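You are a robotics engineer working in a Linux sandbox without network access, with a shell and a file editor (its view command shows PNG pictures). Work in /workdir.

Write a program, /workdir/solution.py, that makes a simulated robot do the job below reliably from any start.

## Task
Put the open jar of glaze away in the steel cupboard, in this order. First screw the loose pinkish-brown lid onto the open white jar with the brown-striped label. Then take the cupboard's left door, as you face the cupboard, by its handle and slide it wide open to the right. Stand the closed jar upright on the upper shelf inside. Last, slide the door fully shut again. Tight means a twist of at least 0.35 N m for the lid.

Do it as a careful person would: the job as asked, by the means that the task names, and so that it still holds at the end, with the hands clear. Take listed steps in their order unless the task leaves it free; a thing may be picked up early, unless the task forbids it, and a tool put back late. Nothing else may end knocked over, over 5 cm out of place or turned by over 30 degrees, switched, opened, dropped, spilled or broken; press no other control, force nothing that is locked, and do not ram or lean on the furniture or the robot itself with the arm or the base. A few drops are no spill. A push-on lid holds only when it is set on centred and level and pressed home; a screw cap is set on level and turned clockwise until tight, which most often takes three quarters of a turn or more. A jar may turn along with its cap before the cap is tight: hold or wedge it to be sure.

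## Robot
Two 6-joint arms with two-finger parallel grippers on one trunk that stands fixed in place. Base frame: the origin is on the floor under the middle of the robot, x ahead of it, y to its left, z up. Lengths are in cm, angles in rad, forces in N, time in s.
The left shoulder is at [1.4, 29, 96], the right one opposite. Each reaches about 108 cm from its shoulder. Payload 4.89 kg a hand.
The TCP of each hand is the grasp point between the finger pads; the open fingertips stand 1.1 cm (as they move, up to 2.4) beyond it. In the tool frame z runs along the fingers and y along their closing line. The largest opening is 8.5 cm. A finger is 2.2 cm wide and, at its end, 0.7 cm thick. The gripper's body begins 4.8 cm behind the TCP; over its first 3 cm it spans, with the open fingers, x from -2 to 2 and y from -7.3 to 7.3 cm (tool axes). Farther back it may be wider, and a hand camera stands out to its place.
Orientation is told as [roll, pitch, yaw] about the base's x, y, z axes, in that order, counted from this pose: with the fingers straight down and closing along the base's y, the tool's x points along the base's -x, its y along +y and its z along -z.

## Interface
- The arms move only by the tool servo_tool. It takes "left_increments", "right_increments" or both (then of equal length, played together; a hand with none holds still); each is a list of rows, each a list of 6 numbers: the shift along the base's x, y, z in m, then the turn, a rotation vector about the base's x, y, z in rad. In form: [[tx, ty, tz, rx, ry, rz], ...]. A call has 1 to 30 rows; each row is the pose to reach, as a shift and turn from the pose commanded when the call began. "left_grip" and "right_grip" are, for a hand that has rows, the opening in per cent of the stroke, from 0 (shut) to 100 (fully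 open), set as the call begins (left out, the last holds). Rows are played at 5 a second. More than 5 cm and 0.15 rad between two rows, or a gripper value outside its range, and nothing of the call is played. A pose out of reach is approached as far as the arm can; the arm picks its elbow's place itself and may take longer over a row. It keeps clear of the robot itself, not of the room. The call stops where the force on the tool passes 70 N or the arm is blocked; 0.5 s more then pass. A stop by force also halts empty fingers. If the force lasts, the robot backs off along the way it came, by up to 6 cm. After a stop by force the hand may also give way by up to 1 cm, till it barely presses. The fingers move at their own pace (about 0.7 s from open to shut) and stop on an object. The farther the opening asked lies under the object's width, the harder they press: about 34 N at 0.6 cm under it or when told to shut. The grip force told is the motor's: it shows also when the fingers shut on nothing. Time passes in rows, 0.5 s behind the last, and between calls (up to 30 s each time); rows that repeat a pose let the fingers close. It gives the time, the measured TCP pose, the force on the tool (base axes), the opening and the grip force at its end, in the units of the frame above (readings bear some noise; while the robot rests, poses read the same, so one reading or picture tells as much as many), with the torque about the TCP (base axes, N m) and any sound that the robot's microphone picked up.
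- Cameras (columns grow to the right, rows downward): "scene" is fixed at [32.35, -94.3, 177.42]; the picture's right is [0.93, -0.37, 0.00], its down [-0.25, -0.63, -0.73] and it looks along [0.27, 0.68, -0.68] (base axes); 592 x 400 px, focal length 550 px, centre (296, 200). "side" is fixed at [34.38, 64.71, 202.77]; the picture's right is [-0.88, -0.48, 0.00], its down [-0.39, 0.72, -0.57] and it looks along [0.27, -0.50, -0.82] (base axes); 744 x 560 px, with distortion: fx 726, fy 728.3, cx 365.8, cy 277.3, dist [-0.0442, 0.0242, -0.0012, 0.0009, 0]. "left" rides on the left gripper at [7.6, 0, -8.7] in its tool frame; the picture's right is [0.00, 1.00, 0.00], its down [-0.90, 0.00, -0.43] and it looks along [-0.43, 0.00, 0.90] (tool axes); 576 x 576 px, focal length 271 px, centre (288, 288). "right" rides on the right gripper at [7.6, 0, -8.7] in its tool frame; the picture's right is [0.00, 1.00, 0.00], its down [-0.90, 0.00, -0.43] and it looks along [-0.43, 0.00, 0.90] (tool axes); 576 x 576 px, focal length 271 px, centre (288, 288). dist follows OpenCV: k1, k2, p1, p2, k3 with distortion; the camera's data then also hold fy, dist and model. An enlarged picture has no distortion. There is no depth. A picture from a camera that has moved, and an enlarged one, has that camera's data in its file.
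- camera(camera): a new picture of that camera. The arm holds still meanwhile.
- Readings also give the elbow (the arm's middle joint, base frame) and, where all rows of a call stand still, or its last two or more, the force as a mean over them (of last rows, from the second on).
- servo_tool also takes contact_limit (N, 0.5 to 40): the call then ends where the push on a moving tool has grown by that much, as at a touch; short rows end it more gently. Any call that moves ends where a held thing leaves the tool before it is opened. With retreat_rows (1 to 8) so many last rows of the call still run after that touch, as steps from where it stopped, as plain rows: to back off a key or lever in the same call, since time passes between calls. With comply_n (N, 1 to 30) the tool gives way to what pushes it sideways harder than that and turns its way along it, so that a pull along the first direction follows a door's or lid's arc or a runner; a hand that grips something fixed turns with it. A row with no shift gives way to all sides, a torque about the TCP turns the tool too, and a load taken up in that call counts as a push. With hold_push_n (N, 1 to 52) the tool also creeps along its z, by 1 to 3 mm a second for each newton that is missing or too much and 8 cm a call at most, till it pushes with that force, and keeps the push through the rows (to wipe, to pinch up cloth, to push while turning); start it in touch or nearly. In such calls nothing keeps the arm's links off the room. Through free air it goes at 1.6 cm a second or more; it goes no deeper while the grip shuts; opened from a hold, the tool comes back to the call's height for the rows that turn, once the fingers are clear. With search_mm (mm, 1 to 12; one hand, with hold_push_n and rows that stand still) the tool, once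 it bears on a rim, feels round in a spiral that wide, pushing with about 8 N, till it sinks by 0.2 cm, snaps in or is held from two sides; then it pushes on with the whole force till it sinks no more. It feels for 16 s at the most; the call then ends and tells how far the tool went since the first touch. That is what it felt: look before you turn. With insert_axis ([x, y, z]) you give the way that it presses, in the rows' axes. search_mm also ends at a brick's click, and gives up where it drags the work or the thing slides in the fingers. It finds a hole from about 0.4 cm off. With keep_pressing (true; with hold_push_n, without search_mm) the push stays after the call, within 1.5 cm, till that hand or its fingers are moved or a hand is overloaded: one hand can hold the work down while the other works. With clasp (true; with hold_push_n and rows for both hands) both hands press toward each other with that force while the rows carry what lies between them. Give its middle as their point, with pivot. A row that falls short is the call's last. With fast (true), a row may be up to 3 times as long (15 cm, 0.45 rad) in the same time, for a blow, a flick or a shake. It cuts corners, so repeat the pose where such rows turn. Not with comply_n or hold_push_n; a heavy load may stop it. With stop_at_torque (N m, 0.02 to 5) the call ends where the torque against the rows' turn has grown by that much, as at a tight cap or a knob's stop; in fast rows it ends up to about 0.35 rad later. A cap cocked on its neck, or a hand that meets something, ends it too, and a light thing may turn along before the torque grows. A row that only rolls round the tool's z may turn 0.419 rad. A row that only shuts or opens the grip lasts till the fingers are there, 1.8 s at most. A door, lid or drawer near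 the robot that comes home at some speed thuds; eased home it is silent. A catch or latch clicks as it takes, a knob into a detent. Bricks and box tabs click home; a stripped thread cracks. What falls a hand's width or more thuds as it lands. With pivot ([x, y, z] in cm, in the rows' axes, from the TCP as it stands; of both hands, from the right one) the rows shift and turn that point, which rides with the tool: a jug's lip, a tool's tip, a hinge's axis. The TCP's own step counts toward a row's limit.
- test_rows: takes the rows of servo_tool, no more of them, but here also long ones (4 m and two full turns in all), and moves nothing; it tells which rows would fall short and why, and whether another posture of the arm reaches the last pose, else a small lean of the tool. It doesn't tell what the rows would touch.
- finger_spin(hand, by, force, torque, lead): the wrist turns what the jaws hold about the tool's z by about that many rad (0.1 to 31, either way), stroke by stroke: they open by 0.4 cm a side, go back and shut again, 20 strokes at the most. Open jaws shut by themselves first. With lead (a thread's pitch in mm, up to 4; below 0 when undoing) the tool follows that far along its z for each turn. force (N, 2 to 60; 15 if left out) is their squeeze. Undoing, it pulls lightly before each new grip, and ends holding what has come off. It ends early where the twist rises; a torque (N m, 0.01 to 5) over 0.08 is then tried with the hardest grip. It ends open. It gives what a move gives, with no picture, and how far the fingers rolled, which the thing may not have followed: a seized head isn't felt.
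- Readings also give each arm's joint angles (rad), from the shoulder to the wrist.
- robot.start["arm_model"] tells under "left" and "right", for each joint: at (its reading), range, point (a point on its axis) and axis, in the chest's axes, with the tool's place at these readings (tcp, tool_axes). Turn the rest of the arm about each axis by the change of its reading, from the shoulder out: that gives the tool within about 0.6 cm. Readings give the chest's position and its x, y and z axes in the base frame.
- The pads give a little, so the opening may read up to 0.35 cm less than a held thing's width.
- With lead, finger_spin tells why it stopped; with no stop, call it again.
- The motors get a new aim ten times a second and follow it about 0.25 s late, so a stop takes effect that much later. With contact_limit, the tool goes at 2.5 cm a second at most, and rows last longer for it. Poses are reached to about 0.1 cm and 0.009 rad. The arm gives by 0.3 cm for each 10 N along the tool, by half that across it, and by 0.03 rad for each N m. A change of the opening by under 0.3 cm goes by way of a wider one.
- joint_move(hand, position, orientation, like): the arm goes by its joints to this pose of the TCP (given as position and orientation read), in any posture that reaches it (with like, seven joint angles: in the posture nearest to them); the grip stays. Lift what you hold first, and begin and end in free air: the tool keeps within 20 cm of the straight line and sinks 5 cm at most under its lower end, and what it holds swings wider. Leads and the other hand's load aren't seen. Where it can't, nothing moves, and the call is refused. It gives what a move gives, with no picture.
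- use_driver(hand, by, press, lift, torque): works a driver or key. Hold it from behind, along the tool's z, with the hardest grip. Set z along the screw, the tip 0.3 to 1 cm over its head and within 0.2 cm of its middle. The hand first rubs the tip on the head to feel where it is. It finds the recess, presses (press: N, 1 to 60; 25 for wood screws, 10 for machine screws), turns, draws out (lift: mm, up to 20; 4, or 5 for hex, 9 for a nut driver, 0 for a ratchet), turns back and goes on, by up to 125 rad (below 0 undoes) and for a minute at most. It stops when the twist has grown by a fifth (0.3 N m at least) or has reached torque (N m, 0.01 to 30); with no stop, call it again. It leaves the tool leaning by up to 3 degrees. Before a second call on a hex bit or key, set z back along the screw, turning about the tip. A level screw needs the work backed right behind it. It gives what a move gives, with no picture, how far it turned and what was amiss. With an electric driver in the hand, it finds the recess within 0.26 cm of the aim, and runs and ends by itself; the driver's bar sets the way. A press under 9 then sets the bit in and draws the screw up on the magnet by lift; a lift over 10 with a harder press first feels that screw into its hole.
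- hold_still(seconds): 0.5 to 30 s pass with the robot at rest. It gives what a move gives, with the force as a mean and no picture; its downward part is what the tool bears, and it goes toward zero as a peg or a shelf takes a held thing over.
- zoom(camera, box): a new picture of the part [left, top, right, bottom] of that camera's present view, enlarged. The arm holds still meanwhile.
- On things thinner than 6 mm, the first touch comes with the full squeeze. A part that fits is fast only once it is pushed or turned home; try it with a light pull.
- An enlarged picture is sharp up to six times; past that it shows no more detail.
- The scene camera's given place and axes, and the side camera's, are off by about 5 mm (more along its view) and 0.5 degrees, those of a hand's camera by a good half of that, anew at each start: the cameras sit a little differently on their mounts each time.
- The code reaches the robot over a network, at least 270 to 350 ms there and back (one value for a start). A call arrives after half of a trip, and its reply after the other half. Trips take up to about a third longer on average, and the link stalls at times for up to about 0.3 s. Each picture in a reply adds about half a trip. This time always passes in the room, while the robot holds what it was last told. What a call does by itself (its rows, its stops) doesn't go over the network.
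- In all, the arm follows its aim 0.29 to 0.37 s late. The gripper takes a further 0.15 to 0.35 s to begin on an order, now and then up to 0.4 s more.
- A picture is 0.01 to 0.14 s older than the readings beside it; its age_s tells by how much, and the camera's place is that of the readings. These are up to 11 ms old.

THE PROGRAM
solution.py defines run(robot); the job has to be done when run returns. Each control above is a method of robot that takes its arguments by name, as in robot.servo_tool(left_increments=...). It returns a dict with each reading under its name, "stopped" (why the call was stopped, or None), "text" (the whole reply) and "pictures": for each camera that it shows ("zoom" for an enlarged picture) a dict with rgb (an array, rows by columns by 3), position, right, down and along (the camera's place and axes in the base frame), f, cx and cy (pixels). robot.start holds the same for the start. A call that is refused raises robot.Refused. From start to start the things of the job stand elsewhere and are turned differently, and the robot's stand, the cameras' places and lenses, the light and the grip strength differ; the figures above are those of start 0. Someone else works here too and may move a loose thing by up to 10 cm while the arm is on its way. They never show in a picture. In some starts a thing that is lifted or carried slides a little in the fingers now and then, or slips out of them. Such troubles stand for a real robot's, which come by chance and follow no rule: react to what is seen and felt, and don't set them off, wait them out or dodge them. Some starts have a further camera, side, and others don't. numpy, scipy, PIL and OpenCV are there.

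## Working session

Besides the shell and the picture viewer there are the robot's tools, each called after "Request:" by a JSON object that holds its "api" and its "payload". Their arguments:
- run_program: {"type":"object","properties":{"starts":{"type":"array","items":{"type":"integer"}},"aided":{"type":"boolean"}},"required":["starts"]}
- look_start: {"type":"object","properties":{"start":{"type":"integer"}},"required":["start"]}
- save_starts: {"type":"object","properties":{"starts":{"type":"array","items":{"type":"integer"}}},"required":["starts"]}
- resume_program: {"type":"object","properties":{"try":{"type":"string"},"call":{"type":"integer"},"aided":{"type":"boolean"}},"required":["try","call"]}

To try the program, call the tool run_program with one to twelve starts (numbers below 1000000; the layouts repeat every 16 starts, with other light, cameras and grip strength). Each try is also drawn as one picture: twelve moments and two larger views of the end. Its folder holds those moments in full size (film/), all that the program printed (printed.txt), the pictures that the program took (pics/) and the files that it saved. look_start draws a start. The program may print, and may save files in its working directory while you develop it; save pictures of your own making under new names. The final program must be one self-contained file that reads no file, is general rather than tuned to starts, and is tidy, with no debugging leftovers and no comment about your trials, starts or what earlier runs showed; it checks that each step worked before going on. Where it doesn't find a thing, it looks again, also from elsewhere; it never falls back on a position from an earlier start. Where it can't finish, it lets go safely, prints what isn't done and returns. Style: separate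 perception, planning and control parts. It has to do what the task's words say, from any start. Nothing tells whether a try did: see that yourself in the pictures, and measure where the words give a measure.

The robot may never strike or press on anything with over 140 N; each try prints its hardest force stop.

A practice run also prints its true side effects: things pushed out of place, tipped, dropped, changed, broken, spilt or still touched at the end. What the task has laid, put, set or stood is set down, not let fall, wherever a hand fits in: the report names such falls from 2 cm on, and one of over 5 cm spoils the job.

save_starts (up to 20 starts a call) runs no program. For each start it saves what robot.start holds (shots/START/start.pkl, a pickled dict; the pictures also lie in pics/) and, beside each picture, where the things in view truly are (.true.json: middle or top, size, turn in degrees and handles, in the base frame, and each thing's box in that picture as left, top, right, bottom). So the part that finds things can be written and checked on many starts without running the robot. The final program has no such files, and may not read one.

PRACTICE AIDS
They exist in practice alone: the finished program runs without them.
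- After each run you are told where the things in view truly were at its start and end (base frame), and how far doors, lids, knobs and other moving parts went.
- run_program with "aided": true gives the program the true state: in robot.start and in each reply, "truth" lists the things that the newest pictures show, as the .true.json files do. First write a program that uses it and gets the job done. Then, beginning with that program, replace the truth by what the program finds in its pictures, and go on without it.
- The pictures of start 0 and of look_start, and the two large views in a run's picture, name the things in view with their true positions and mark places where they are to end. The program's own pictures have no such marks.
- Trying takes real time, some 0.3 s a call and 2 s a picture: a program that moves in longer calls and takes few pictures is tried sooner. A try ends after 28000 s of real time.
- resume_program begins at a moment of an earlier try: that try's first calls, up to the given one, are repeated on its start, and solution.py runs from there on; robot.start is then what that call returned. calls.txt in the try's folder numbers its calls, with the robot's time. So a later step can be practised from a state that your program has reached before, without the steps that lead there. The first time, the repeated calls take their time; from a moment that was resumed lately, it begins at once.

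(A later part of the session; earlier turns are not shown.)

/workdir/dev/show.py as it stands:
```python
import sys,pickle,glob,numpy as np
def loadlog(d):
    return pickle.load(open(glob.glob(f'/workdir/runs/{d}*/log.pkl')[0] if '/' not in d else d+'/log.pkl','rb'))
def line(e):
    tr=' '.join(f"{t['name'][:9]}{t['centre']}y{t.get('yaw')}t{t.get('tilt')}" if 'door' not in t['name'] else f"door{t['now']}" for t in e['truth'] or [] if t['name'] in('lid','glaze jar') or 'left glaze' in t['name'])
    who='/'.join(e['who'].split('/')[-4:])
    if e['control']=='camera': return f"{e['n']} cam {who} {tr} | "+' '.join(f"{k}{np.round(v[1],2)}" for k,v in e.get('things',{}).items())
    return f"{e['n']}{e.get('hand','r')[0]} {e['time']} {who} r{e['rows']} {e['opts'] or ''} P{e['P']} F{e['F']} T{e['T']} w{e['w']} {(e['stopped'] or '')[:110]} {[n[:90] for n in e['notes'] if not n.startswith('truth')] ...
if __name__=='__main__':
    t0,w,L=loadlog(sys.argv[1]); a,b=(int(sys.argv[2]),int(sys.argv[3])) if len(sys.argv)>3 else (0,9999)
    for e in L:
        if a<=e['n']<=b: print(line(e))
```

```bash
cd /workdir/dev; python3 - <<'E'
from show import *
for s in ('031_start1000','031_start1011','031_start1004'):
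    t0,w,L=loadlog(s); print(s,w)
    for e in L:
        if any(k in e['who'] for k in ('hold_jar','screw_lid')) or 'close_jar/let_go' in e['who']:
            o=e.get('other')
            print(line(e)[:200], '| other',o and (o['position'],o['wrist_force'],o['wrist_torque'],o['width']) if 'screw' in e['who'] else '')
E
```

```text
031_start1000 right
45r 116.3 travel/go/follow/servo r24  P[80.91, -20.09, 106.82] F[0.0, -0.2, 0.0] T[0.0, 0.01, 0.03] w7.88   | other 
46l 123.8 travel/go/follow/servo r28  P[78.21, -1.87, 101.88] F[-0.1, -0.4, -0.2] T[0.01, -0.03, 0.05] w8.51   | other 
47l 127.1 travel/go/follow/servo r10  P[73.38, -19.18, 96.7] F[0.4, 0.6, 0.3] T[0.01, -0.04, 0.01] w8.51   | other 
48 cam close_jar/hold_jar/take/approach  | jar[ 80.93 -20.06  90.  ] | other 
49l 132.0 take/approach/feel/servo r17 {'contact_limit': 5.0} P[80.58, -19.91, 94.59] F[-0.4, 0.3, -0.3] T[-0.02, 0.0, 0.0] w8.51   | other 
50l 134.5 take/grip/set_opening/servo r6 {'left_grip': 0.0} P[80.57, -19.92, 94.57] F[0.4, -0.8, 0.4] T[0.03, -0.02, -0.03] w7.48   | other 
51r 136.5 travel/go/follow/servo r3  P[81.02, -20.15, 106.79] F[-0.4, -0.9, 0.5] T[-0.01, 0.0, 0.01] w7.88   | other ([80.57, -19.92, 94.57], [-0.2, 0.0, -0.3], [-0.02, 0.0, 0.0], 7.48)
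52r 139.4 screw_lid/reach_lid/set_opening/servo r6 {'right_grip': 54.11764705882353} P[81.02, -20.14, 106.8] F[0.3, -0.5, 0.3] T[0.0, -0.01, 0.02] w4.57   | other ([80.57, -19.92, 94.57], [0.4, 0.4, -0.2], [0.03, -0.01, 0.02], 7.48)
53r 141.2 reach_lid/touch_down/feel/servo r4 {'contact_limit': 3.0} P[80.81, -20.27, 105.49] F[-0.6, 0.1, 0.6] T[0.02, -0.02, 0.02] w4.57   | other ([80.57, -19.92, 94.57], [0.3, 0.4, 0.3], [0.0, 0.01, 0.02], 7.48)
54r 144.5 reach_lid/touch_down/feel/servo r28 {'contact_limit': 3.0} P[80.85, -20.3, 104.13] F[-0.6, 0.5, 0.7] T[0.01, 0.01, 0.02] w4.57 stopped in row 13 (right hand): the force on the tool changed b | other ([80.57, -19.92, 94.57], [0.3, -0.3, -0.6], [-0.03, -0.02, 0.0], 7.48)
55r 146.2 close_jar/screw_lid/reach_lid/servo r2  P[80.88, -20.21, 104.8] F[-0.2, 0.3, 0.2] T[0.0, 0.0, -0.01] w4.57   | other ([80.57, -19.92, 94.57], [-0.4, -0.6, 0.2], [0.02, 0.01, -0.04], 7.48)
56r 148.9 screw_lid/reach_lid/set_opening/servo r6 {'right_grip': 92.35294117647058} P[80.89, -20.21, 104.8] F[0.9, -0.1, -0.6] T[0.0, 0.02, -0.01] w7.89   | other ([80.57, -19.92, 94.57], [-0.4, 0.0, 0.4], [0.0, -0.02, 0.01], 7.48)
57r 151.3 screw_lid/reach_lid/feel/servo r7 {'contact_limit': 5.0} P[80.84, -20.31, 102.33] F[0.7, -0.4, -0.8] T[0.04, -0.01, -0.02] w7.89   | other ([80.57, -19.92, 94.57], [0.5, -0.2, -0.4], [-0.01, -0.01, -0.03], 7.48)
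58r 154.2 screw_lid/grip/set_opening/servo r6 {'right_grip': 0.0} P[80.83, -20.3, 102.35] F[0.4, -0.2, -0.6] T[0.03, -0.02, -0.03] w6.45   | other ([80.57, -19.92, 94.57], [0.7, -0.1, -0.1], [-0.01, 0.01, 0.01], 7.48)
59r 158.4 screw_lid/screw_stroke/twist/servo r16 {'stop_at_torque': 0.2, 'hold_push_n': 5.0} P[80.79, -19.97, 102.26] F[-0.4, 8.7, 5.5] T[0.29, -0.09, 0.11] w6.45   | other ([80.57, -20.12, 94.6], [2.4, -6.1, 0.1], [0.26, 0.04, -0.07], 7.48)
60r 161.8 screw_lid/release/set_opening/servo r6 {'right_grip': 92.35294117647058} P[80.75, -19.9, 102.25] F[0.0, -0.3, 0.0] T[-0.01, -0.03, 0.02] w7.83   | other ([80.56, -19.94, 94.59], [-0.2, -1.2, -0.3], [0.02, 0.01, 0.01], 7.48)
61r 166.1 close_jar/screw_lid/servo r15  P[81.04, -20.7, 101.98] F[-0.2, 0.2, -0.5] T[0.01, 0.0, -0.01] w7.83   | other ([80.56, -19.93, 94.59], [-0.6, 0.3, 0.2], [0.0, 0.05, 0.0], 7.48)
62r 168.7 screw_lid/grip/set_opening/servo r6 {'right_grip': 0.0} P[80.87, -20.49, 102.2] F[-5.9, 5.2, 5.5] T[0.1, 0.14, 0.05] w6.37   | other ([80.66, -20.01, 94.6], [3.7, -4.0, 2.3], [0.14, 0.21, -0.09], 7.48)
63r 172.8 screw_lid/screw_stroke/twist/servo r16 {'stop_at_torque': 0.2, 'hold_push_n': 5.0} P[80.85, -20.1, 102.16] F[-3.9, 13.4, 6.0] T[0.21, -0.01, 0.09] w6.37   | other ([80.66, -20.22, 94.63], [5.7, -11.2, 2.3], [0.65, 0.02, -0.06], 7.48)
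64r 176.9 screw_lid/release/set_opening/servo r6 {'right_grip': 92.35294117647058} P[80.76, -19.8, 102.1] F[0.4, -0.1, 0.3] T[-0.04, 0.02, 0.02] w7.87   | other ([80.58, -19.95, 94.57], [0.2, -1.2, 0.2], [-0.02, -0.15, -0.06], 7.48)
65r 181.2 close_jar/screw_lid/servo r15  P[81.18, -21.09, 101.97] F[-0.8, 1.7, -0.7] T[-0.01, 0.0, -0.07] w7.91   | other ([80.57, -19.96, 94.58], [-0.6, -2.3, 1.0], [0.03, -0.03, 0.06], 7.48)
66r 183.7 screw_lid/grip/set_opening/servo r6 {'right_grip': 0.0} P[80.9, -20.72, 102.49] F[-5.8, 9.2, 8.4] T[0.48, 0.4, 0.07] w6.38   | other ([80.69, -20.06, 94.63], [7.3, -7.6, -0.8], [0.18, -0.17, 0.04], 7.48)
67r 188.2 screw_lid/screw_stroke/twist/servo r16 {'stop_at_torque': 0.2, 'hold_push_n': 5.0} P[81.01, -20.42, 102.53] F[-4.5, 17.8, 4.3] T[0.5, 0.0, 0.12] w6.38   | other ([80.66, -20.38, 94.67], [8.0, -17.8, 2.8], [0.83, -0.05, -0.09], 7.51)
68r 192.3 screw_lid/release/set_opening/servo r6 {'right_grip': 92.35294117647058} P[80.94, -20.08, 102.5] F[-0.9, -0.4, -0.8] T[0.03, -0.02, 0.02] w7.88   | other ([80.56, -19.93, 94.57], [-1.4, 0.2, 0.5], [-0.11, -0.04, -0.07], 7.51)
69r 196.6 close_jar/screw_lid/servo r15  P[81.12, -21.19, 102.16] F[-0.5, 4.0, -0.1] T[0.02, 0.03, -0.03] w7.93   | other ([80.55, -19.98, 94.54], [-0.4, -3.7, -0.4], [0.07, 0.08, 0.0], 7.51)
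70r 199.1 screw_lid/grip/set_opening/servo r6 {'right_grip': 0.0} P[80.98, -20.85, 102.48] F[-7.4, 10.1, 8.2] T[0.3, 0.13, 0.06] w6.4   | other ([80.74, -20.06, 94.6], [5.5, -6.7, 0.9], [0.45, 0.08, 0.03], 7.51)
71r 203.3 screw_lid/screw_stroke/twist/servo r16 {'stop_at_torque': 0.2, 'hold_push_n': 5.0} P[80.97, -20.63, 102.52] F[-4.2, 17.8, 6.4] T[0.22, 0.13, 0.16] w6.4   | other ([80.64, -20.45, 94.59], [8.0, -17.4, 1.6], [0.9, -0.12, -0.14], 7.59)
72r 207.3 screw_lid/release/set_opening/servo r6 {'right_grip': 92.35294117647058} P[80.86, -20.22, 102.52] F[0.4, 1.0, -0.1] T[-0.01, -0.04, -0.01] w7.91   | other ([80.59, -19.93, 94.53], [-0.2, 0.5, 0.2], [0.0, 0.0, 0.0], 7.59)
73r 211.6 close_jar/screw_lid/servo r15  P[81.09, -21.13, 101.98] F[-0.5, 3.1, 0.1] T[0.03, 0.02, -0.08] w7.95   | other ([80.57, -20.02, 94.59], [0.4, -4.4, -0.9], [0.17, 0.12, 0.1], 7.55)
74r 214.3 screw_lid/grip/set_opening/servo r6 {'right_grip': 0.0} P[81.08, -20.85, 102.3] F[-4.4, 9.6, 6.1] T[0.4, 0.26, 0.0] w6.36   | other ([80.7, -20.11, 94.52], [4.9, -7.8, -0.3], [0.25, -0.08, -0.02], 7.52)
75r 219.7 screw_lid/screw_stroke/twist/servo r16 {'stop_at_torque': 0.2, 'hold_push_n': 5.0} P[80.96, -20.61, 102.28] F[-4.0, 16.2, 4.8] T[0.15, 0.12, 0.14] w6.36   | other ([80.61, -20.4, 94.56], [5.4, -15.2, -0.7], [0.93, -0.1, -0.08], 7.58)
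76r 223.7 screw_lid/release/set_opening/servo r6 {'right_grip': 92.35294117647058} P[80.88, -20.24, 102.24] F[-0.2, -0.4, 0.3] T[-0.02, -0.01, 0.02] w7.88   | other ([80.6, -19.91, 94.51], [-0.2, -0.1, -0.1], [0.0, 0.06, 0.04], 7.58)
77r 228.0 close_jar/screw_lid/servo r15  P[81.11, -21.13, 101.92] F[0.3, 2.4, -1.3] T[-0.01, -0.01, -0.03] w7.91   | other ([80.61, -19.96, 94.56], [0.4, -2.5, -0.4], [0.18, 0.08, 0.02], 7.49)
78r 230.9 screw_lid/grip/set_opening/servo r6 {'right_grip': 0.0} P[81.0, -20.84, 102.38] F[-3.5, 9.2, 6.7] T[0.31, 0.05, 0.05] w6.34   | other ([80.72, -20.09, 94.52], [6.3, -7.2, -0.4], [0.37, 0.11, -0.03], 7.49)
79r 235.1 screw_lid/screw_stroke/twist/servo r16 {'stop_at_torque': 0.2, 'hold_push_n': 5.0} P[80.98, -20.57, 102.38] F[-4.6, 17.3, 5.0] T[0.23, 0.28, 0.16] w6.34   | other ([80.64, -20.42, 94.54], [6.3, -16.4, -0.3], [1.01, -0.04, -0.13], 7.5)
80r 239.2 screw_lid/release/set_opening/servo r6 {'right_grip': 92.35294117647058} P[80.92, -20.1, 102.37] F[-0.7, 0.6, 0.0] T[0.0, -0.02, -0.04] w7.87   | other ([80.61, -19.93, 94.49], [-0.1, 0.2, -0.1], [-0.01, 0.05, 0.02], 7.5)
81r 243.6 close_jar/screw_lid/servo r15  P[81.18, -21.15, 101.91] F[-1.0, 4.8, -1.0] T[0.0, 0.04, -0.07] w7.94   | other ([80.6, -20.03, 94.54], [1.3, -4.1, -0.7], [0.32, 0.1, 0.05], 7.45)
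96r 288.3 travel/go/follow/servo r12  P[80.91, -20.06, 106.56] F[0.5, -1.1, -0.6] T[-0.02, 0.01, -0.01] w8.52   | other 
97r 290.8 hold_jar/travel/set_opening/servo r6 {'right_grip': 92.35294117647058} P[80.91, -20.08, 106.56] F[-0.3, 0.2, 0.6] T[-0.02, -0.01, -0.01] w7.91   | other 
98l 298.5 travel/go/follow/servo r28  P[77.58, -2.18, 101.78] F[0.4, -0.6, -0.3] T[0.0, 0.01, -0.01] w8.55   | other 
99l 301.8 travel/go/follow/servo r10  P[73.29, -19.06, 96.36] F[-0.1, -0.2, 0.5] T[0.01, 0.03, 0.0] w8.55   | other 
100 cam close_jar/hold_jar/take/approach  | jar[ 80.8  -20.03  90.  ] | other 
101l 306.6 take/approach/feel/servo r17 {'contact_limit': 5.0} P[80.69, -19.87, 94.7] F[0.5, -0.2, -0.6] T[-0.01, 0.01, -0.01] w8.55   | other 
102l 309.4 take/grip/set_opening/servo r6 {'left_grip': 0.0} P[80.69, -19.88, 94.72] F[0.8, 0.1, 0.0] T[-0.01, -0.01, 0.07] w7.38   | other 
103r 311.4 travel/go/follow/servo r3  P[81.02, -20.03, 106.34] F[0.0, 0.3, -0.1] T[-0.02, 0.0, -0.04] w7.91   | other ([80.69, -19.88, 94.72], [-0.3, 0.5, 0.1], [0.02, 0.04, -0.06], 7.38)
104r 314.1 screw_lid/reach_lid/set_opening/servo r6 {'right_grip': 54.11764705882353} P[81.07, -19.99, 106.36] F[0.7, -0.2, 0.2] T[0.01, 0.01, -0.02] w4.63   | other ([80.69, -19.89, 94.72], [0.6, 0.1, -0.4], [0.0, 0.03, 0.0], 7.38)
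105r 315.9 reach_lid/touch_down/feel/servo r4 {'contact_limit': 3.0} P[81.01, -19.92, 105.25] F[0.1, 0.2, 0.0] T[0.0, 0.01, -0.02] w4.63   | other ([80.69, -19.89, 94.72], [0.7, 0.7, -0.5], [0.01, 0.01, 0.04], 7.38)
106r 318.8 reach_lid/touch_down/feel/servo r28 {'contact_limit': 3.0} P[81.02, -20.03, 103.98] F[-0.6, -0.3, 0.0] T[-0.04, 0.03, -0.04] w4.63 stopped in row 10 (right hand): the force on the tool chan | other ([80.69, -19.89, 94.72], [-0.4, 0.4, 0.2], [0.0, 0.05, 0.0], 7.38)
107r 320.7 close_jar/screw_lid/reach_lid/servo r2  P[81.04, -20.04, 104.63] F[0.5, -0.1, 0.4] T[-0.02, 0.02, -0.01] w4.63   | other ([80.69, -19.89, 94.72], [0.4, 0.1, 0.3], [0.01, 0.01, 0.04], 7.38)
108r 323.2 screw_lid/reach_lid/set_opening/servo r6 {'right_grip': 92.35294117647058} P[81.04, -20.03, 104.62] F[-0.1, -0.2, 0.7] T[0.03, -0.03, -0.02] w7.91   | other ([80.69, -19.89, 94.72], [-0.2, -0.3, -0.1], [-0.03, 0.0, 0.04], 7.38)
109r 325.6 screw_lid/reach_lid/feel/servo r7 {'contact_limit': 5.0} P[81.14, -19.96, 102.15] F[-0.2, 0.5, -0.1] T[0.0, -0.01, -0.01] w7.91   | other ([80.69, -19.89, 94.72], [0.0, -0.3, -0.8], [-0.01, -0.01, 0.0], 7.38)
110r 328.4 screw_lid/grip/set_opening/servo r6 {'right_grip': 0.0} P[81.15, -19.96, 102.17] F[-0.1, 0.3, -0.8] T[0.0, 0.01, -0.01] w6.42   | other ([80.69, -19.89, 94.72], [-1.3, -0.1, -0.1], [0.04, 0.0, 0.07], 7.38)
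111r 332.6 screw_lid/screw_stroke/twist/servo r16 {'stop_at_torque': 0.2, 'hold_push_n': 5.0} P[81.14, -19.92, 102.1] F[-0.9, 0.5, 3.4] T[0.1, -0.17, 0.06] w6.42   | other ([80.7, -19.88, 94.73], [1.3, 0.3, -0.8], [-0.05, 0.04, -0.05], 7.38)
112r 335.8 screw_lid/release/set_opening/servo r6 {'right_grip': 92.35294117647058} P[81.14, -19.93, 102.09] F[-0.9, -0.5, -0.7] T[0.01, 0.01, 0.04] w7.89   | other ([80.69, -19.89, 94.72], [0.6, -0.5, -0.1], [-0.02, -0.1, -0.05], 7.38)
113r 340.1 close_jar/screw_lid/servo r15  P[80.97, -19.99, 101.81] F[-0.4, 0.3, -0.4] T[0.0, 0.0, -0.01] w7.89   | other ([80.69, -19.89, 94.72], [0.0, 0.5, 0.7], [0.03, -0.07, -0.02], 7.38)
114r 342.9 screw_lid/grip/set_opening/servo r6 {'right_grip': 0.0} P[80.99, -20.03, 101.85] F[0.0, -0.1, 0.0] T[0.01, 0.03, -0.02] w6.36   | other ([80.68, -19.88, 94.72], [1.1, -0.1, 0.9], [0.0, -0.11, 0.02], 7.38)
115r 346.2 screw_lid/screw_stroke/twist/servo r16 {'stop_at_torque': 0.2, 'hold_push_n': 5.0} P[80.98, -19.91, 101.8] F[-0.7, 1.7, 1.4] T[0.0, 0.01, -0.31] w6.36 stopped in row 13 (right hand): the to | other ([80.69, -19.88, 94.73], [-0.4, -0.3, 1.0], [0.05, 0.05, 0.28], 7.38)
116r 347.6 screw_lid/screw_stroke/twist/servo r2 {'stop_at_torque': 1.04} P[80.94, -19.96, 101.81] F[1.5, 0.7, -0.4] T[0.0, -0.03, 0.13] w6.36   | other ([80.66, -19.92, 94.73], [-1.3, -0.3, 0.1], [-0.03, -0.08, -0.16], 7.38)
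117r 348.9 screw_lid/screw_stroke/twist/servo r2 {'stop_at_torque': 1.04} P[80.96, -19.94, 101.8] F[0.7, 0.6, 0.8] T[0.04, 0.08, 0.23] w6.36   | other ([80.67, -19.91, 94.72], [-2.1, -1.1, -0.5], [0.0, -0.15, -0.25], 7.38)
118r 350.3 screw_lid/screw_stroke/twist/servo r2 {'stop_at_torque': 1.04} P[80.97, -19.93, 101.8] F[0.9, 0.7, 0.5] T[-0.12, 0.03, 0.32] w6.36   | other ([80.68, -19.91, 94.72], [0.2, -0.1, 1.2], [0.06, -0.03, -0.36], 7.38)
119r 351.6 screw_lid/screw_stroke/twist/servo r2 {'stop_at_torque': 1.04} P[80.96, -19.89, 101.8] F[1.7, -2.6, 0.4] T[0.05, -0.13, 0.39] w6.36   | other ([80.66, -19.89, 94.72], [-1.2, 1.9, 0.5], [-0.18, 0.18, -0.34], 7.38)
120r 353.0 screw_lid/screw_stroke/twist/servo r2 {'stop_at_torque': 1.04} P[80.97, -19.89, 101.79] F[0.7, -1.4, 2.4] T[-0.05, 0.03, 0.44] w6.36   | other ([80.67, -19.89, 94.72], [-1.2, 1.8, 0.3], [-0.01, 0.02, -0.45], 7.38)
121r 354.3 screw_lid/screw_stroke/twist/servo r2 {'stop_at_torque': 1.04} P[80.98, -19.89, 101.79] F[-0.1, -0.8, 3.3] T[-0.06, -0.11, 0.4] w6.36   | other ([80.68, -19.89, 94.72], [-0.1, 1.8, 0.8], [-0.01, 0.24, -0.5], 7.38)
122r 355.7 screw_lid/screw_stroke/twist/servo r2 {'stop_at_torque': 1.04} P[81.02, -19.88, 101.79] F[-1.9, -2.6, 1.5] T[-0.08, -0.07, 0.49] w6.36   | other ([80.71, -19.88, 94.72], [-0.3, 2.3, -0.1], [-0.05, 0.25, -0.51], 7.38)
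123r 357.0 screw_lid/screw_stroke/twist/servo r2 {'stop_at_torque': 1.04} P[81.07, -19.94, 101.78] F[-3.4, 1.6, 0.9] T[-0.07, -0.01, 0.54] w6.36   | other ([80.74, -19.92, 94.73], [1.7, 0.8, 0.5], [0.02, 0.11, -0.57], 7.38)
124r 359.6 screw_lid/release/set_opening/servo r6 {'right_grip': 92.35294117647058} P[81.1, -19.96, 101.79] F[1.0, 0.0, 0.4] T[0.0, -0.02, -0.03] w7.9   | other ([80.71, -19.88, 94.72], [1.0, -0.2, -0.1], [-0.05, 0.0, 0.04], 7.38)
125r 362.2 let_go/let_go/_back_off/servo r7  P[80.89, -20.01, 109.88] F[-0.1, 0.9, -0.7] T[0.02, 0.0, 0.03] w7.9   | other 
126l 364.8 let_go/release/set_opening/servo r6 {'left_grip': 100.0} P[80.7, -19.89, 94.72] F[0.5, -0.5, -0.3] T[0.01, 0.01, 0.01] w8.54   | other 
127l 367.4 let_go/let_go/_back_off/servo r7  P[73.18, -18.62, 97.13] F[0.4, 0.8, -0.6] T[0.01, 0.02, -0.01] w8.54   | other 
128l 374.9 rest/go/follow/servo r28  P[53.16, 53.15, 122.44] F[-0.6, 0.6, 0.9] T[-0.01, -0.01, 0.0] w8.54   | other 
129l 377.7 rest/go/follow/servo r8  P[32.66, 54.15, 123.14] F[-0.1, 1.3, -0.6] T[-0.01, 0.0, -0.01] w8.54   | other 
031_start1011 right
80r 220.1 travel/go/follow/servo r28  P[88.01, -32.78, 107.7] F[-0.2, -0.2, 0.4] T[-0.02, 0.01, 0.01] w8.55   | other 
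81r 222.8 travel/go/follow/servo r7  P[86.34, -31.07, 106.57] F[1.0, -0.1, 0.6] T[-0.04, 0.04, 0.0] w8.55   | other 
82r 225.3 hold_jar/travel/set_opening/servo r6 {'right_grip': 92.35294117647058} P[86.34, -31.08, 106.57] F[-0.3, -0.7, 0.4] T[-0.01, -0.01, -0.01] w7.91   | other 
83l 232.5 travel/go/follow/servo r28  P[89.93, 1.46, 109.59] F[-0.4, -0.4, 0.5] T[0.02, -0.03, 0.0] w8.52   | other 
84l 235.8 travel/go/follow/servo r10  P[81.02, -26.7, 99.36] F[0.1, -0.2, -0.5] T[0.05, 0.03, 0.01] w8.52   | other 
85 cam close_jar/hold_jar/take/approach  | jar[ 86.42 -31.19  90.  ] | other 
86l 240.6 take/approach/feel/servo r17 {'contact_limit': 5.0} P[85.88, -30.75, 95.93] F[-0.2, 0.1, -1.0] T[-0.02, -0.01, 0.03] w8.52   | other 
87l 243.4 take/grip/set_opening/servo r6 {'left_grip': 0.0} P[85.88, -30.75, 95.96] F[0.6, 0.1, -0.2] T[0.01, 0.04, 0.01] w7.52   | other 
< truncated lines 82-107 >
...opening/servo r6 {'right_grip': 92.35294117647058} P[86.05, -31.35, 102.54] F[0.5, -0.2, -0.4] T[-0.02, 0.01, 0.01] w7.84   | other ([85.86, -30.74, 96.01], [0.2, 0.4, 1.7], [-0.1, -0.09, -0.03], 7.52)
114r 335.1 close_jar/screw_lid/servo r15  P[85.84, -32.14, 102.07] F[1.3, 4.1, 3.9] T[0.18, -0.02, -0.08] w7.93   | other ([85.71, -30.88, 95.98], [-1.9, -3.5, 0.6], [0.08, -0.12, 0.02], 7.51)
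115r 337.7 screw_lid/grip/set_opening/servo r6 {'right_grip': 0.0} P[85.76, -31.69, 102.4] F[2.6, 14.3, 6.1] T[0.81, 0.21, -0.01] w6.42   | other ([85.62, -31.19, 95.99], [-1.5, -11.3, 0.3], [0.0, -0.42, -0.03], 7.51)
116r 342.0 screw_lid/screw_stroke/twist/servo r16 {'stop_at_torque': 0.2, 'hold_push_n': 5.0} P[85.88, -31.67, 102.36] F[6.3, 15.9, 4.2] T[0.18, -0.03, 0.07] w6.42   | other ([85.46, -31.35, 96.02], [-3.1, -15.6, 3.4], [0.65, -0.58, -0.07], 7.51)
117r 346.3 screw_lid/release/set_opening/servo r6 {'right_grip': 92.35294117647058} P[86.02, -31.31, 102.33] F[-0.2, -0.7, 0.5] T[0.01, -0.02, 0.01] w7.91   | other ([85.86, -30.77, 95.98], [-1.4, -0.3, 0.1], [-0.09, -0.01, -0.06], 7.51)
118r 350.6 close_jar/screw_lid/servo r15  P[85.94, -32.15, 102.14] F[3.2, 5.5, 2.5] T[0.12, -0.03, -0.05] w7.99   | other ([85.76, -30.87, 95.96], [-3.8, -4.1, 0.0], [0.13, -0.1, 0.01], 7.51)
133r 393.9 travel/go/follow/servo r9  P[86.14, -30.64, 106.49] F[0.2, -0.9, 0.5] T[0.01, -0.03, -0.01] w8.54   | other 
134r 396.5 hold_jar/travel/set_opening/servo r6 {'right_grip': 92.35294117647058} P[86.14, -30.63, 106.48] F[-0.4, 0.1, -0.3] T[0.05, 0.0, 0.03] w7.88   | other 
135l 403.8 travel/go/follow/servo r28  P[90.78, 3.76, 108.59] F[-0.1, -0.6, 0.5] T[0.03, 0.0, 0.02] w8.53   | other 
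136l 407.5 travel/go/follow/servo r12  P[79.83, -26.49, 96.5] F[-0.3, -0.2, 0.2] T[0.0, -0.02, -0.02] w8.53   | other 
137 cam close_jar/hold_jar/take/approach  | jar[ 86.08 -30.82  90.  ] | other 
138l 412.3 take/approach/feel/servo r17 {'contact_limit': 5.0} P[85.94, -30.81, 94.57] F[0.6, 0.0, -0.2] T[-0.02, 0.02, 0.01] w8.53   | other 
139l 415.1 take/grip/set_opening/servo r6 {'left_grip': 0.0} P[85.93, -30.81, 94.58] F[0.3, -1.0, -0.3] T[0.0, -0.01, -0.02] w7.3   | other 
140r 417.1 travel/go/follow/servo r3  P[86.14, -31.19, 106.47] F[0.5, -0.6, 0.1] T[0.05, 0.0, 0.02] w7.88   | other ([85.93, -30.81, 94.58], [0.8, -0.1, 0.4], [0.0, -0.03, 0.0], 7.3)
141r 419.8 screw_lid/reach_lid/set_opening/servo r6 {'right_grip': 54.11764705882353} P[86.14, -31.18, 106.47] F[-1.1, 0.3, -0.2] T[0.02, 0.02, 0.0] w4.61   | other ([85.93, -30.81, 94.58], [-0.2, 0.3, 1.0], [0.0, -0.02, 0.01], 7.3)
142r 421.6 reach_lid/touch_down/feel/servo r4 {'contact_limit': 3.0} P[86.09, -31.12, 105.19] F[0.5, -0.4, 0.2] T[-0.02, -0.03, 0.03] w4.61   | other ([85.93, -30.81, 94.58], [0.3, 1.0, 1.2], [0.01, -0.03, -0.03], 7.3)
143r 424.6 reach_lid/touch_down/feel/servo r28 {'contact_limit': 3.0} P[86.15, -31.16, 104.0] F[0.7, 0.1, 0.8] T[-0.02, -0.06, 0.05] w4.61 stopped in row 11 (right hand): the force on the tool changed | other ([85.93, -30.81, 94.58], [0.4, 0.0, -0.3], [-0.03, 0.01, -0.02], 7.3)
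144r 426.3 close_jar/screw_lid/reach_lid/servo r2  P[86.07, -31.12, 104.66] F[0.9, -0.1, -0.3] T[-0.04, -0.02, -0.02] w4.61   | other ([85.93, -30.81, 94.58], [-0.9, -0.1, 0.1], [-0.03, -0.04, 0.0], 7.3)
145r 428.8 screw_lid/reach_lid/set_opening/servo r6 {'right_grip': 92.35294117647058} P[86.08, -31.11, 104.66] F[0.6, 0.1, 0.0] T[-0.03, 0.02, 0.0] w7.9   | other ([85.93, -30.81, 94.58], [-0.2, 0.0, -0.2], [-0.01, 0.0, 0.01], 7.3)
146r 431.2 screw_lid/reach_lid/feel/servo r7 {'contact_limit': 5.0} P[86.18, -31.11, 102.03] F[0.2, 0.2, -0.3] T[-0.02, 0.01, 0.02] w7.9   | other ([85.93, -30.81, 94.58], [-0.3, -0.1, -0.2], [-0.01, -0.01, -0.03], 7.3)
147r 434.0 screw_lid/grip/set_opening/servo r6 {'right_grip': 0.0} P[86.2, -31.06, 102.08] F[-0.7, 2.5, 0.5] T[0.06, 0.01, 0.02] w6.41   | other ([85.93, -30.84, 94.59], [1.0, -2.2, -0.2], [0.08, 0.08, -0.02], 7.3)
148r 438.1 screw_lid/screw_stroke/twist/servo r16 {'stop_at_torque': 0.2, 'hold_push_n': 5.0} P[86.23, -30.93, 101.99] F[-0.1, 4.0, 4.8] T[0.09, -0.04, 0.09] w6.41   | other ([85.92, -30.84, 94.58], [1.6, -3.2, -0.1], [0.04, 0.0, -0.04], 7.3)
149r 441.3 screw_lid/release/set_opening/servo r6 {'right_grip': 92.35294117647058} P[86.23, -30.93, 102.0] F[0.0, 0.4, 0.1] T[0.03, 0.01, 0.01] w7.88   | other ([85.92, -30.83, 94.58], [0.0, -0.4, -0.7], [-0.01, -0.04, -0.01], 7.3)
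150r 445.6 close_jar/screw_lid/servo r15  P[86.15, -31.27, 101.78] F[0.2, 0.4, 0.2] T[0.0, 0.0, 0.02] w7.88   | other ([85.92, -30.82, 94.58], [0.0, -1.0, -0.1], [-0.06, 0.0, -0.03], 7.3)
151r 448.4 screw_lid/grip/set_opening/servo r6 {'right_grip': 0.0} P[86.09, -31.1, 101.91] F[-1.0, 3.7, 3.6] T[0.22, 0.27, 0.03] w6.5   | other ([85.93, -30.86, 94.59], [1.6, -4.4, -0.2], [-0.1, -0.31, -0.05], 7.3)
152r 452.3 screw_lid/screw_stroke/twist/servo r16 {'stop_at_torque': 0.2, 'hold_push_n': 5.0} P[86.15, -31.01, 101.83] F[0.4, 1.9, 0.5] T[-0.17, 0.14, -0.29] w6.5 stopped in row 16 (right hand): the t | other ([85.9, -30.88, 94.6], [-0.6, -2.4, 0.7], [0.15, -0.18, 0.3], 7.3)
153r 453.6 screw_lid/screw_stroke/twist/servo r2 {'stop_at_torque': 1.04} P[86.17, -31.01, 101.83] F[0.3, -0.9, -0.1] T[0.0, 0.02, 0.12] w6.5   | other ([85.93, -30.88, 94.6], [-0.5, 0.6, 0.2], [-0.05, 0.01, -0.1], 7.3)
154r 455.0 screw_lid/screw_stroke/twist/servo r2 {'stop_at_torque': 1.04} P[86.17, -31.02, 101.83] F[0.2, 0.1, -0.2] T[0.03, -0.04, 0.31] w6.5   | other ([85.94, -30.9, 94.6], [-1.1, 1.4, 0.3], [-0.12, 0.05, -0.33], 7.3)
155r 456.4 screw_lid/screw_stroke/twist/servo r2 {'stop_at_torque': 1.04} P[86.18, -31.02, 101.83] F[0.5, -0.2, 0.5] T[0.0, 0.03, 0.26] w6.5   | other ([85.94, -30.9, 94.6], [-1.8, 2.5, 0.1], [-0.04, -0.07, -0.29], 7.3)
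156r 457.7 screw_lid/screw_stroke/twist/servo r2 {'stop_at_torque': 1.04} P[86.19, -31.02, 101.83] F[1.5, 0.0, -0.7] T[-0.02, 0.0, 0.35] w6.5   | other ([85.94, -30.9, 94.6], [-0.3, 1.8, 0.2], [-0.06, -0.1, -0.37], 7.3)
157r 459.2 screw_lid/screw_stroke/twist/servo r2 {'stop_at_torque': 1.04} P[86.19, -31.02, 101.82] F[1.3, 0.2, 0.6] T[0.0, 0.08, 0.42] w6.5   | other ([85.94, -30.91, 94.6], [0.4, -0.7, -1.1], [-0.09, -0.08, -0.41], 7.3)
158r 460.6 screw_lid/screw_stroke/twist/servo r2 {'stop_at_torque': 1.04} P[86.2, -31.02, 101.82] F[0.8, -0.8, -1.0] T[0.06, -0.04, 0.44] w6.5   | other ([85.94, -30.91, 94.6], [-0.4, 1.6, 0.3], [-0.19, 0.02, -0.45], 7.3)
159r 461.9 screw_lid/screw_stroke/twist/servo r2 {'stop_at_torque': 1.04} P[86.2, -31.0, 101.82] F[-0.2, 0.1, 1.3] T[-0.06, 0.04, 0.53] w6.5   | other ([85.96, -30.91, 94.58], [0.6, 0.1, -0.1], [-0.17, -0.11, -0.47], 7.3)
160r 464.5 screw_lid/release/set_opening/servo r6 {'right_grip': 92.35294117647058} P[86.2, -31.0, 101.83] F[0.0, 0.2, -0.5] T[0.01, -0.03, 0.01] w7.81   | other ([85.94, -30.86, 94.58], [0.5, -0.3, 0.1], [-0.02, -0.06, 0.02], 7.3)
161r 467.1 let_go/let_go/_back_off/servo r7  P[86.13, -31.07, 109.86] F[-0.6, -0.6, 0.1] T[-0.03, -0.03, 0.0] w7.81   | other 
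162l 469.7 let_go/release/set_opening/servo r6 {'left_grip': 100.0} P[85.94, -30.87, 94.58] F[-0.5, -1.1, -0.2] T[0.02, -0.01, -0.02] w8.52   | other 
163l 472.4 let_go/let_go/_back_off/servo r7  P[79.52, -26.59, 96.82] F[1.0, 0.4, 0.4] T[0.0, -0.03, -0.01] w8.52   | other 
164l 479.6 rest/go/follow/servo r28  P[67.11, 52.18, 122.87] F[-0.3, 0.9, -1.0] T[0.02, -0.01, 0.01] w8.52   | other 
165l 483.3 rest/go/follow/servo r12  P[32.64, 54.14, 123.52] F[-0.6, 0.9, 0.2] T[-0.01, 0.01, 0.0] w8.52   | other 
031_start1004 right
44r 135.4 travel/go/follow/servo r26  P[63.14, -7.7, 106.68] F[0.3, -0.2, 1.2] T[-0.02, -0.01, -0.01] w7.88   | other 
45l 142.9 travel/go/follow/servo r28  P[52.53, -0.9, 95.43] F[0.4, 0.7, 0.4] T[0.04, 0.03, 0.0] w8.53   | other 
46l 145.6 travel/go/follow/servo r7  P[55.62, -7.57, 96.72] F[-0.8, 0.2, 0.6] T[0.0, 0.01, 0.0] w8.53   | other 
47 cam close_jar/hold_jar/take/approach  | jar[63.22 -7.68 90.  ] | other 
48l 150.5 take/approach/feel/servo r17 {'contact_limit': 5.0} P[62.6, -7.86, 94.48] F[-0.2, 0.4, -0.1] T[-0.01, -0.01, 0.0] w8.53   | other 
49l 153.3 take/grip/set_opening/servo r6 {'left_grip': 0.0} P[62.59, -7.86, 94.51] F[0.4, 0.1, 3.5] T[0.08, 0.04, 0.01] w7.52   | other 
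50r 155.3 travel/go/follow/servo r3  P[62.96, -7.71, 106.84] F[-0.6, -0.5, -0.4] T[-0.01, 0.02, -0.01] w7.88   | other ([62.59, -7.86, 94.51], [0.6, 0.7, 2.6], [0.04, 0.03, 0.02], 7.52)
51r 158.0 screw_lid/reach_lid/set_opening/servo r6 {'right_grip': 54.11764705882353} P[62.95, -7.7, 106.85] F[0.4, 0.2, -0.3] T[0.02, -0.03, -0.01] w4.64   | other ([62.59, -7.86, 94.51], [-0.2, 0.6, 2.6], [0.01, 0.05, 0.04], 7.52)
52r 159.8 reach_lid/touch_down/feel/servo r4 {'contact_limit': 3.0} P[63.09, -7.82, 105.45] F[-0.4, 0.1, -0.2] T[0.03, 0.01, -0.03] w4.64   | other ([62.59, -7.86, 94.51], [0.6, -0.7, 2.8], [0.02, 0.03, 0.05], 7.52)
53r 163.0 reach_lid/touch_down/feel/servo r28 {'contact_limit': 3.0} P[63.03, -7.76, 104.1] F[0.2, -0.6, 0.9] T[-0.05, -0.04, -0.05] w4.64 stopped in row 12 (right hand): the force on the tool changed | other ([62.59, -7.86, 94.51], [1.2, 0.2, -0.2], [0.01, -0.06, 0.04], 7.52)
54r 164.7 close_jar/screw_lid/reach_lid/servo r2  P[62.87, -7.84, 104.81] F[-0.1, -0.7, -0.4] T[-0.01, 0.02, 0.02] w4.64   | other ([62.59, -7.86, 94.51], [-0.4, -0.7, -1.0], [-0.03, 0.0, -0.06], 7.52)
55r 167.2 screw_lid/reach_lid/set_opening/servo r6 {'right_grip': 92.35294117647058} P[62.87, -7.83, 104.81] F[-0.2, -0.3, -0.2] T[0.0, -0.01, 0.0] w7.85   | other ([62.58, -7.86, 94.51], [1.1, 0.9, -0.3], [-0.03, -0.03, 0.05], 7.52)
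56r 169.6 screw_lid/reach_lid/feel/servo r7 {'contact_limit': 5.0} P[63.18, -7.68, 102.15] F[0.5, -1.3, -0.9] T[-0.02, 0.0, -0.04] w7.85   | other ([62.58, -7.86, 94.51], [0.3, -0.9, 0.7], [0.0, 0.01, 0.05], 7.52)
57r 172.4 screw_lid/grip/set_opening/servo r6 {'right_grip': 0.0} P[63.23, -7.75, 102.25] F[3.0, -2.0, 2.6] T[-0.04, -0.03, 0.01] w6.48   | other ([62.52, -7.84, 94.5], [-1.0, 2.0, 1.0], [0.03, -0.19, -0.04], 7.52)
58r 176.6 screw_lid/screw_stroke/twist/servo r16 {'stop_at_torque': 0.2, 'hold_push_n': 5.0} P[63.23, -7.86, 102.19] F[2.0, -5.0, 3.6] T[-0.34, -0.03, 0.08] w6.48   | other ([62.53, -7.76, 94.51], [-1.7, 3.4, -0.2], [-0.05, -0.06, -0.05], 7.52)
59r 180.0 screw_lid/release/set_opening/servo r6 {'right_grip': 92.35294117647058} P[63.24, -7.92, 102.18] F[-0.2, -0.4, 1.2] T[-0.03, 0.01, -0.02] w7.84   | other ([62.58, -7.88, 94.5], [-0.6, 0.0, 0.3], [-0.04, 0.01, 0.02], 7.52)
60r 184.3 close_jar/screw_lid/servo r15  P[62.99, -7.54, 101.97] F[-0.4, -0.3, 0.0] T[-0.01, 0.01, 0.02] w7.86   | other ([62.58, -7.89, 94.5], [-0.8, 0.0, -0.9], [0.0, -0.02, 0.04], 7.52)
61r 187.0 screw_lid/grip/set_opening/servo r6 {'right_grip': 0.0} P[63.16, -7.71, 102.19] F[2.8, -5.1, 3.4] T[-0.11, -0.1, 0.03] w6.41   | other ([62.5, -7.8, 94.5], [-2.0, 4.9, -0.1], [-0.11, -0.08, -0.02], 7.52)
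62r 191.2 screw_lid/screw_stroke/twist/servo r16 {'stop_at_torque': 0.2, 'hold_push_n': 5.0} P[63.12, -7.77, 102.1] F[3.0, -5.0, 5.9] T[-0.02, -0.07, 0.08] w6.41   | other ([62.49, -7.76, 94.51], [-2.9, 5.4, 0.5], [-0.33, 0.0, -0.03], 7.52)
63r 194.7 screw_lid/release/set_opening/servo r6 {'right_grip': 92.35294117647058} P[63.21, -7.87, 102.08] F[-0.1, 0.6, 0.9] T[0.01, -0.02, 0.01] w7.93   | other ([62.58, -7.87, 94.49], [-0.6, 1.5, -0.5], [-0.01, 0.07, -0.01], 7.52)
64r 198.9 close_jar/screw_lid/servo r15  P[62.72, -7.37, 101.88] F[0.3, 0.5, 0.0] T[0.01, 0.03, 0.02] w7.93   | other ([62.59, -7.87, 94.49], [0.0, 0.5, 0.0], [-0.05, 0.08, -0.02], 7.52)
65r 201.5 screw_lid/grip/set_opening/servo r6 {'right_grip': 0.0} P[62.98, -7.63, 102.27] F[5.8, -7.0, 8.3] T[-0.14, -0.15, -0.02] w6.39   | other ([62.45, -7.73, 94.54], [-4.3, 6.2, -0.8], [-0.32, -0.18, 0.04], 7.52)
66r 205.6 screw_lid/screw_stroke/twist/servo r16 {'stop_at_torque': 0.2, 'hold_push_n': 5.0} P[62.83, -7.77, 102.21] F[0.3, 0.0, -1.2] T[-0.07, -0.16, -0.26] w6.39 stopped in row 16 (right hand): the  | other ([62.38, -7.76, 94.57], [0.9, -0.4, 0.0], [0.17, 0.21, 0.3], 7.52)
67r 206.9 screw_lid/screw_stroke/twist/servo r2 {'stop_at_torque': 1.04} P[62.86, -7.74, 102.2] F[1.0, -0.9, -0.1] T[0.05, 0.09, 0.06] w6.39   | other ([62.38, -7.74, 94.56], [0.3, 1.4, 0.1], [-0.03, -0.09, -0.07], 7.52)
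68r 208.3 screw_lid/screw_stroke/twist/servo r2 {'stop_at_torque': 1.04} P[62.85, -7.77, 102.2] F[1.3, -0.8, -0.7] T[-0.01, 0.04, 0.12] w6.39   | other ([62.38, -7.75, 94.56], [-1.0, 1.0, 0.0], [-0.04, -0.08, -0.11], 7.52)
69r 209.7 screw_lid/screw_stroke/twist/servo r2 {'stop_at_torque': 1.04} P[62.86, -7.77, 102.19] F[1.1, 0.1, 0.1] T[0.06, 0.18, 0.27] w6.39   | other ([62.38, -7.75, 94.55], [0.2, 0.9, 0.2], [0.01, -0.19, -0.28], 7.52)
70r 211.0 screw_lid/screw_stroke/twist/servo r2 {'stop_at_torque': 1.04} P[62.84, -7.76, 102.19] F[0.4, -0.5, -0.1] T[0.18, 0.19, 0.28] w6.39   | other ([62.38, -7.76, 94.56], [0.6, 0.5, 0.1], [-0.15, -0.2, -0.28], 7.52)
71r 212.4 screw_lid/screw_stroke/twist/servo r2 {'stop_at_torque': 1.04} P[62.86, -7.76, 102.18] F[0.1, 0.5, 0.0] T[0.04, 0.2, 0.41] w6.39   | other ([62.39, -7.75, 94.55], [0.5, 0.9, 0.3], [0.01, -0.25, -0.45], 7.52)
72r 213.8 screw_lid/screw_stroke/twist/servo r2 {'stop_at_torque': 1.04} P[62.85, -7.8, 102.19] F[0.7, -0.4, -2.5] T[-0.18, -0.12, 0.4] w6.39   | other ([62.37, -7.75, 94.56], [-0.5, -0.8, 0.2], [0.22, 0.13, -0.47], 7.52)
73r 215.1 screw_lid/screw_stroke/twist/servo r2 {'stop_at_torque': 1.04} P[62.87, -7.78, 102.17] F[0.3, -0.4, 1.4] T[-0.02, 0.19, 0.46] w6.39   | other ([62.38, -7.75, 94.55], [-1.5, 1.4, 0.4], [0.05, -0.12, -0.53], 7.52)
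74r 216.5 screw_lid/screw_stroke/twist/servo r2 {'stop_at_torque': 1.04} P[62.87, -7.8, 102.17] F[1.3, 0.1, 0.0] T[-0.09, 0.25, 0.47] w6.39   | other ([62.39, -7.75, 94.55], [-1.2, 0.7, 0.6], [0.11, -0.29, -0.52], 7.52)
75r 217.8 screw_lid/screw_stroke/twist/servo r2 {'stop_at_torque': 1.04} P[62.91, -7.74, 102.18] F[-0.5, -2.8, -1.0] T[-0.15, -0.11, 0.52] w6.39   | other ([62.41, -7.73, 94.55], [0.8, 2.6, -0.2], [-0.05, 0.22, -0.56], 7.52)
76r 220.4 screw_lid/release/set_opening/servo r6 {'right_grip': 92.35294117647058} P[62.91, -7.76, 102.17] F[-0.4, 0.4, -0.5] T[0.01, 0.0, -0.02] w7.86   | other ([62.4, -7.77, 94.54], [-0.5, -0.3, 0.8], [-0.01, 0.07, 0.0], 7.52)
77r 223.1 let_go/let_go/_back_off/servo r7  P[62.74, -7.64, 110.17] F[0.5, 0.4, 0.8] T[-0.01, -0.03, -0.01] w7.86   | other 
78l 225.7 let_go/release/set_opening/servo r6 {'left_grip': 100.0} P[62.4, -7.76, 94.54] F[0.7, 0.0, 0.2] T[-0.01, -0.02, 0.0] w8.51   | other 
79l 228.4 let_go/let_go/_back_off/servo r7  P[54.79, -7.77, 96.89] F[-0.3, -0.2, -0.1] T[0.01, 0.01, 0.03] w8.51   | other 
80l 235.6 rest/go/follow/servo r28  P[46.31, 51.9, 118.33] F[0.0, -0.8, 0.1] T[0.0, 0.02, 0.01] w8.51   | other 
81l 238.1 rest/go/follow/servo r6  P[32.78, 54.16, 123.25] F[0.8, -0.3, -0.8] T[0.01, 0.01, -0.05] w8.51   | other 
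```

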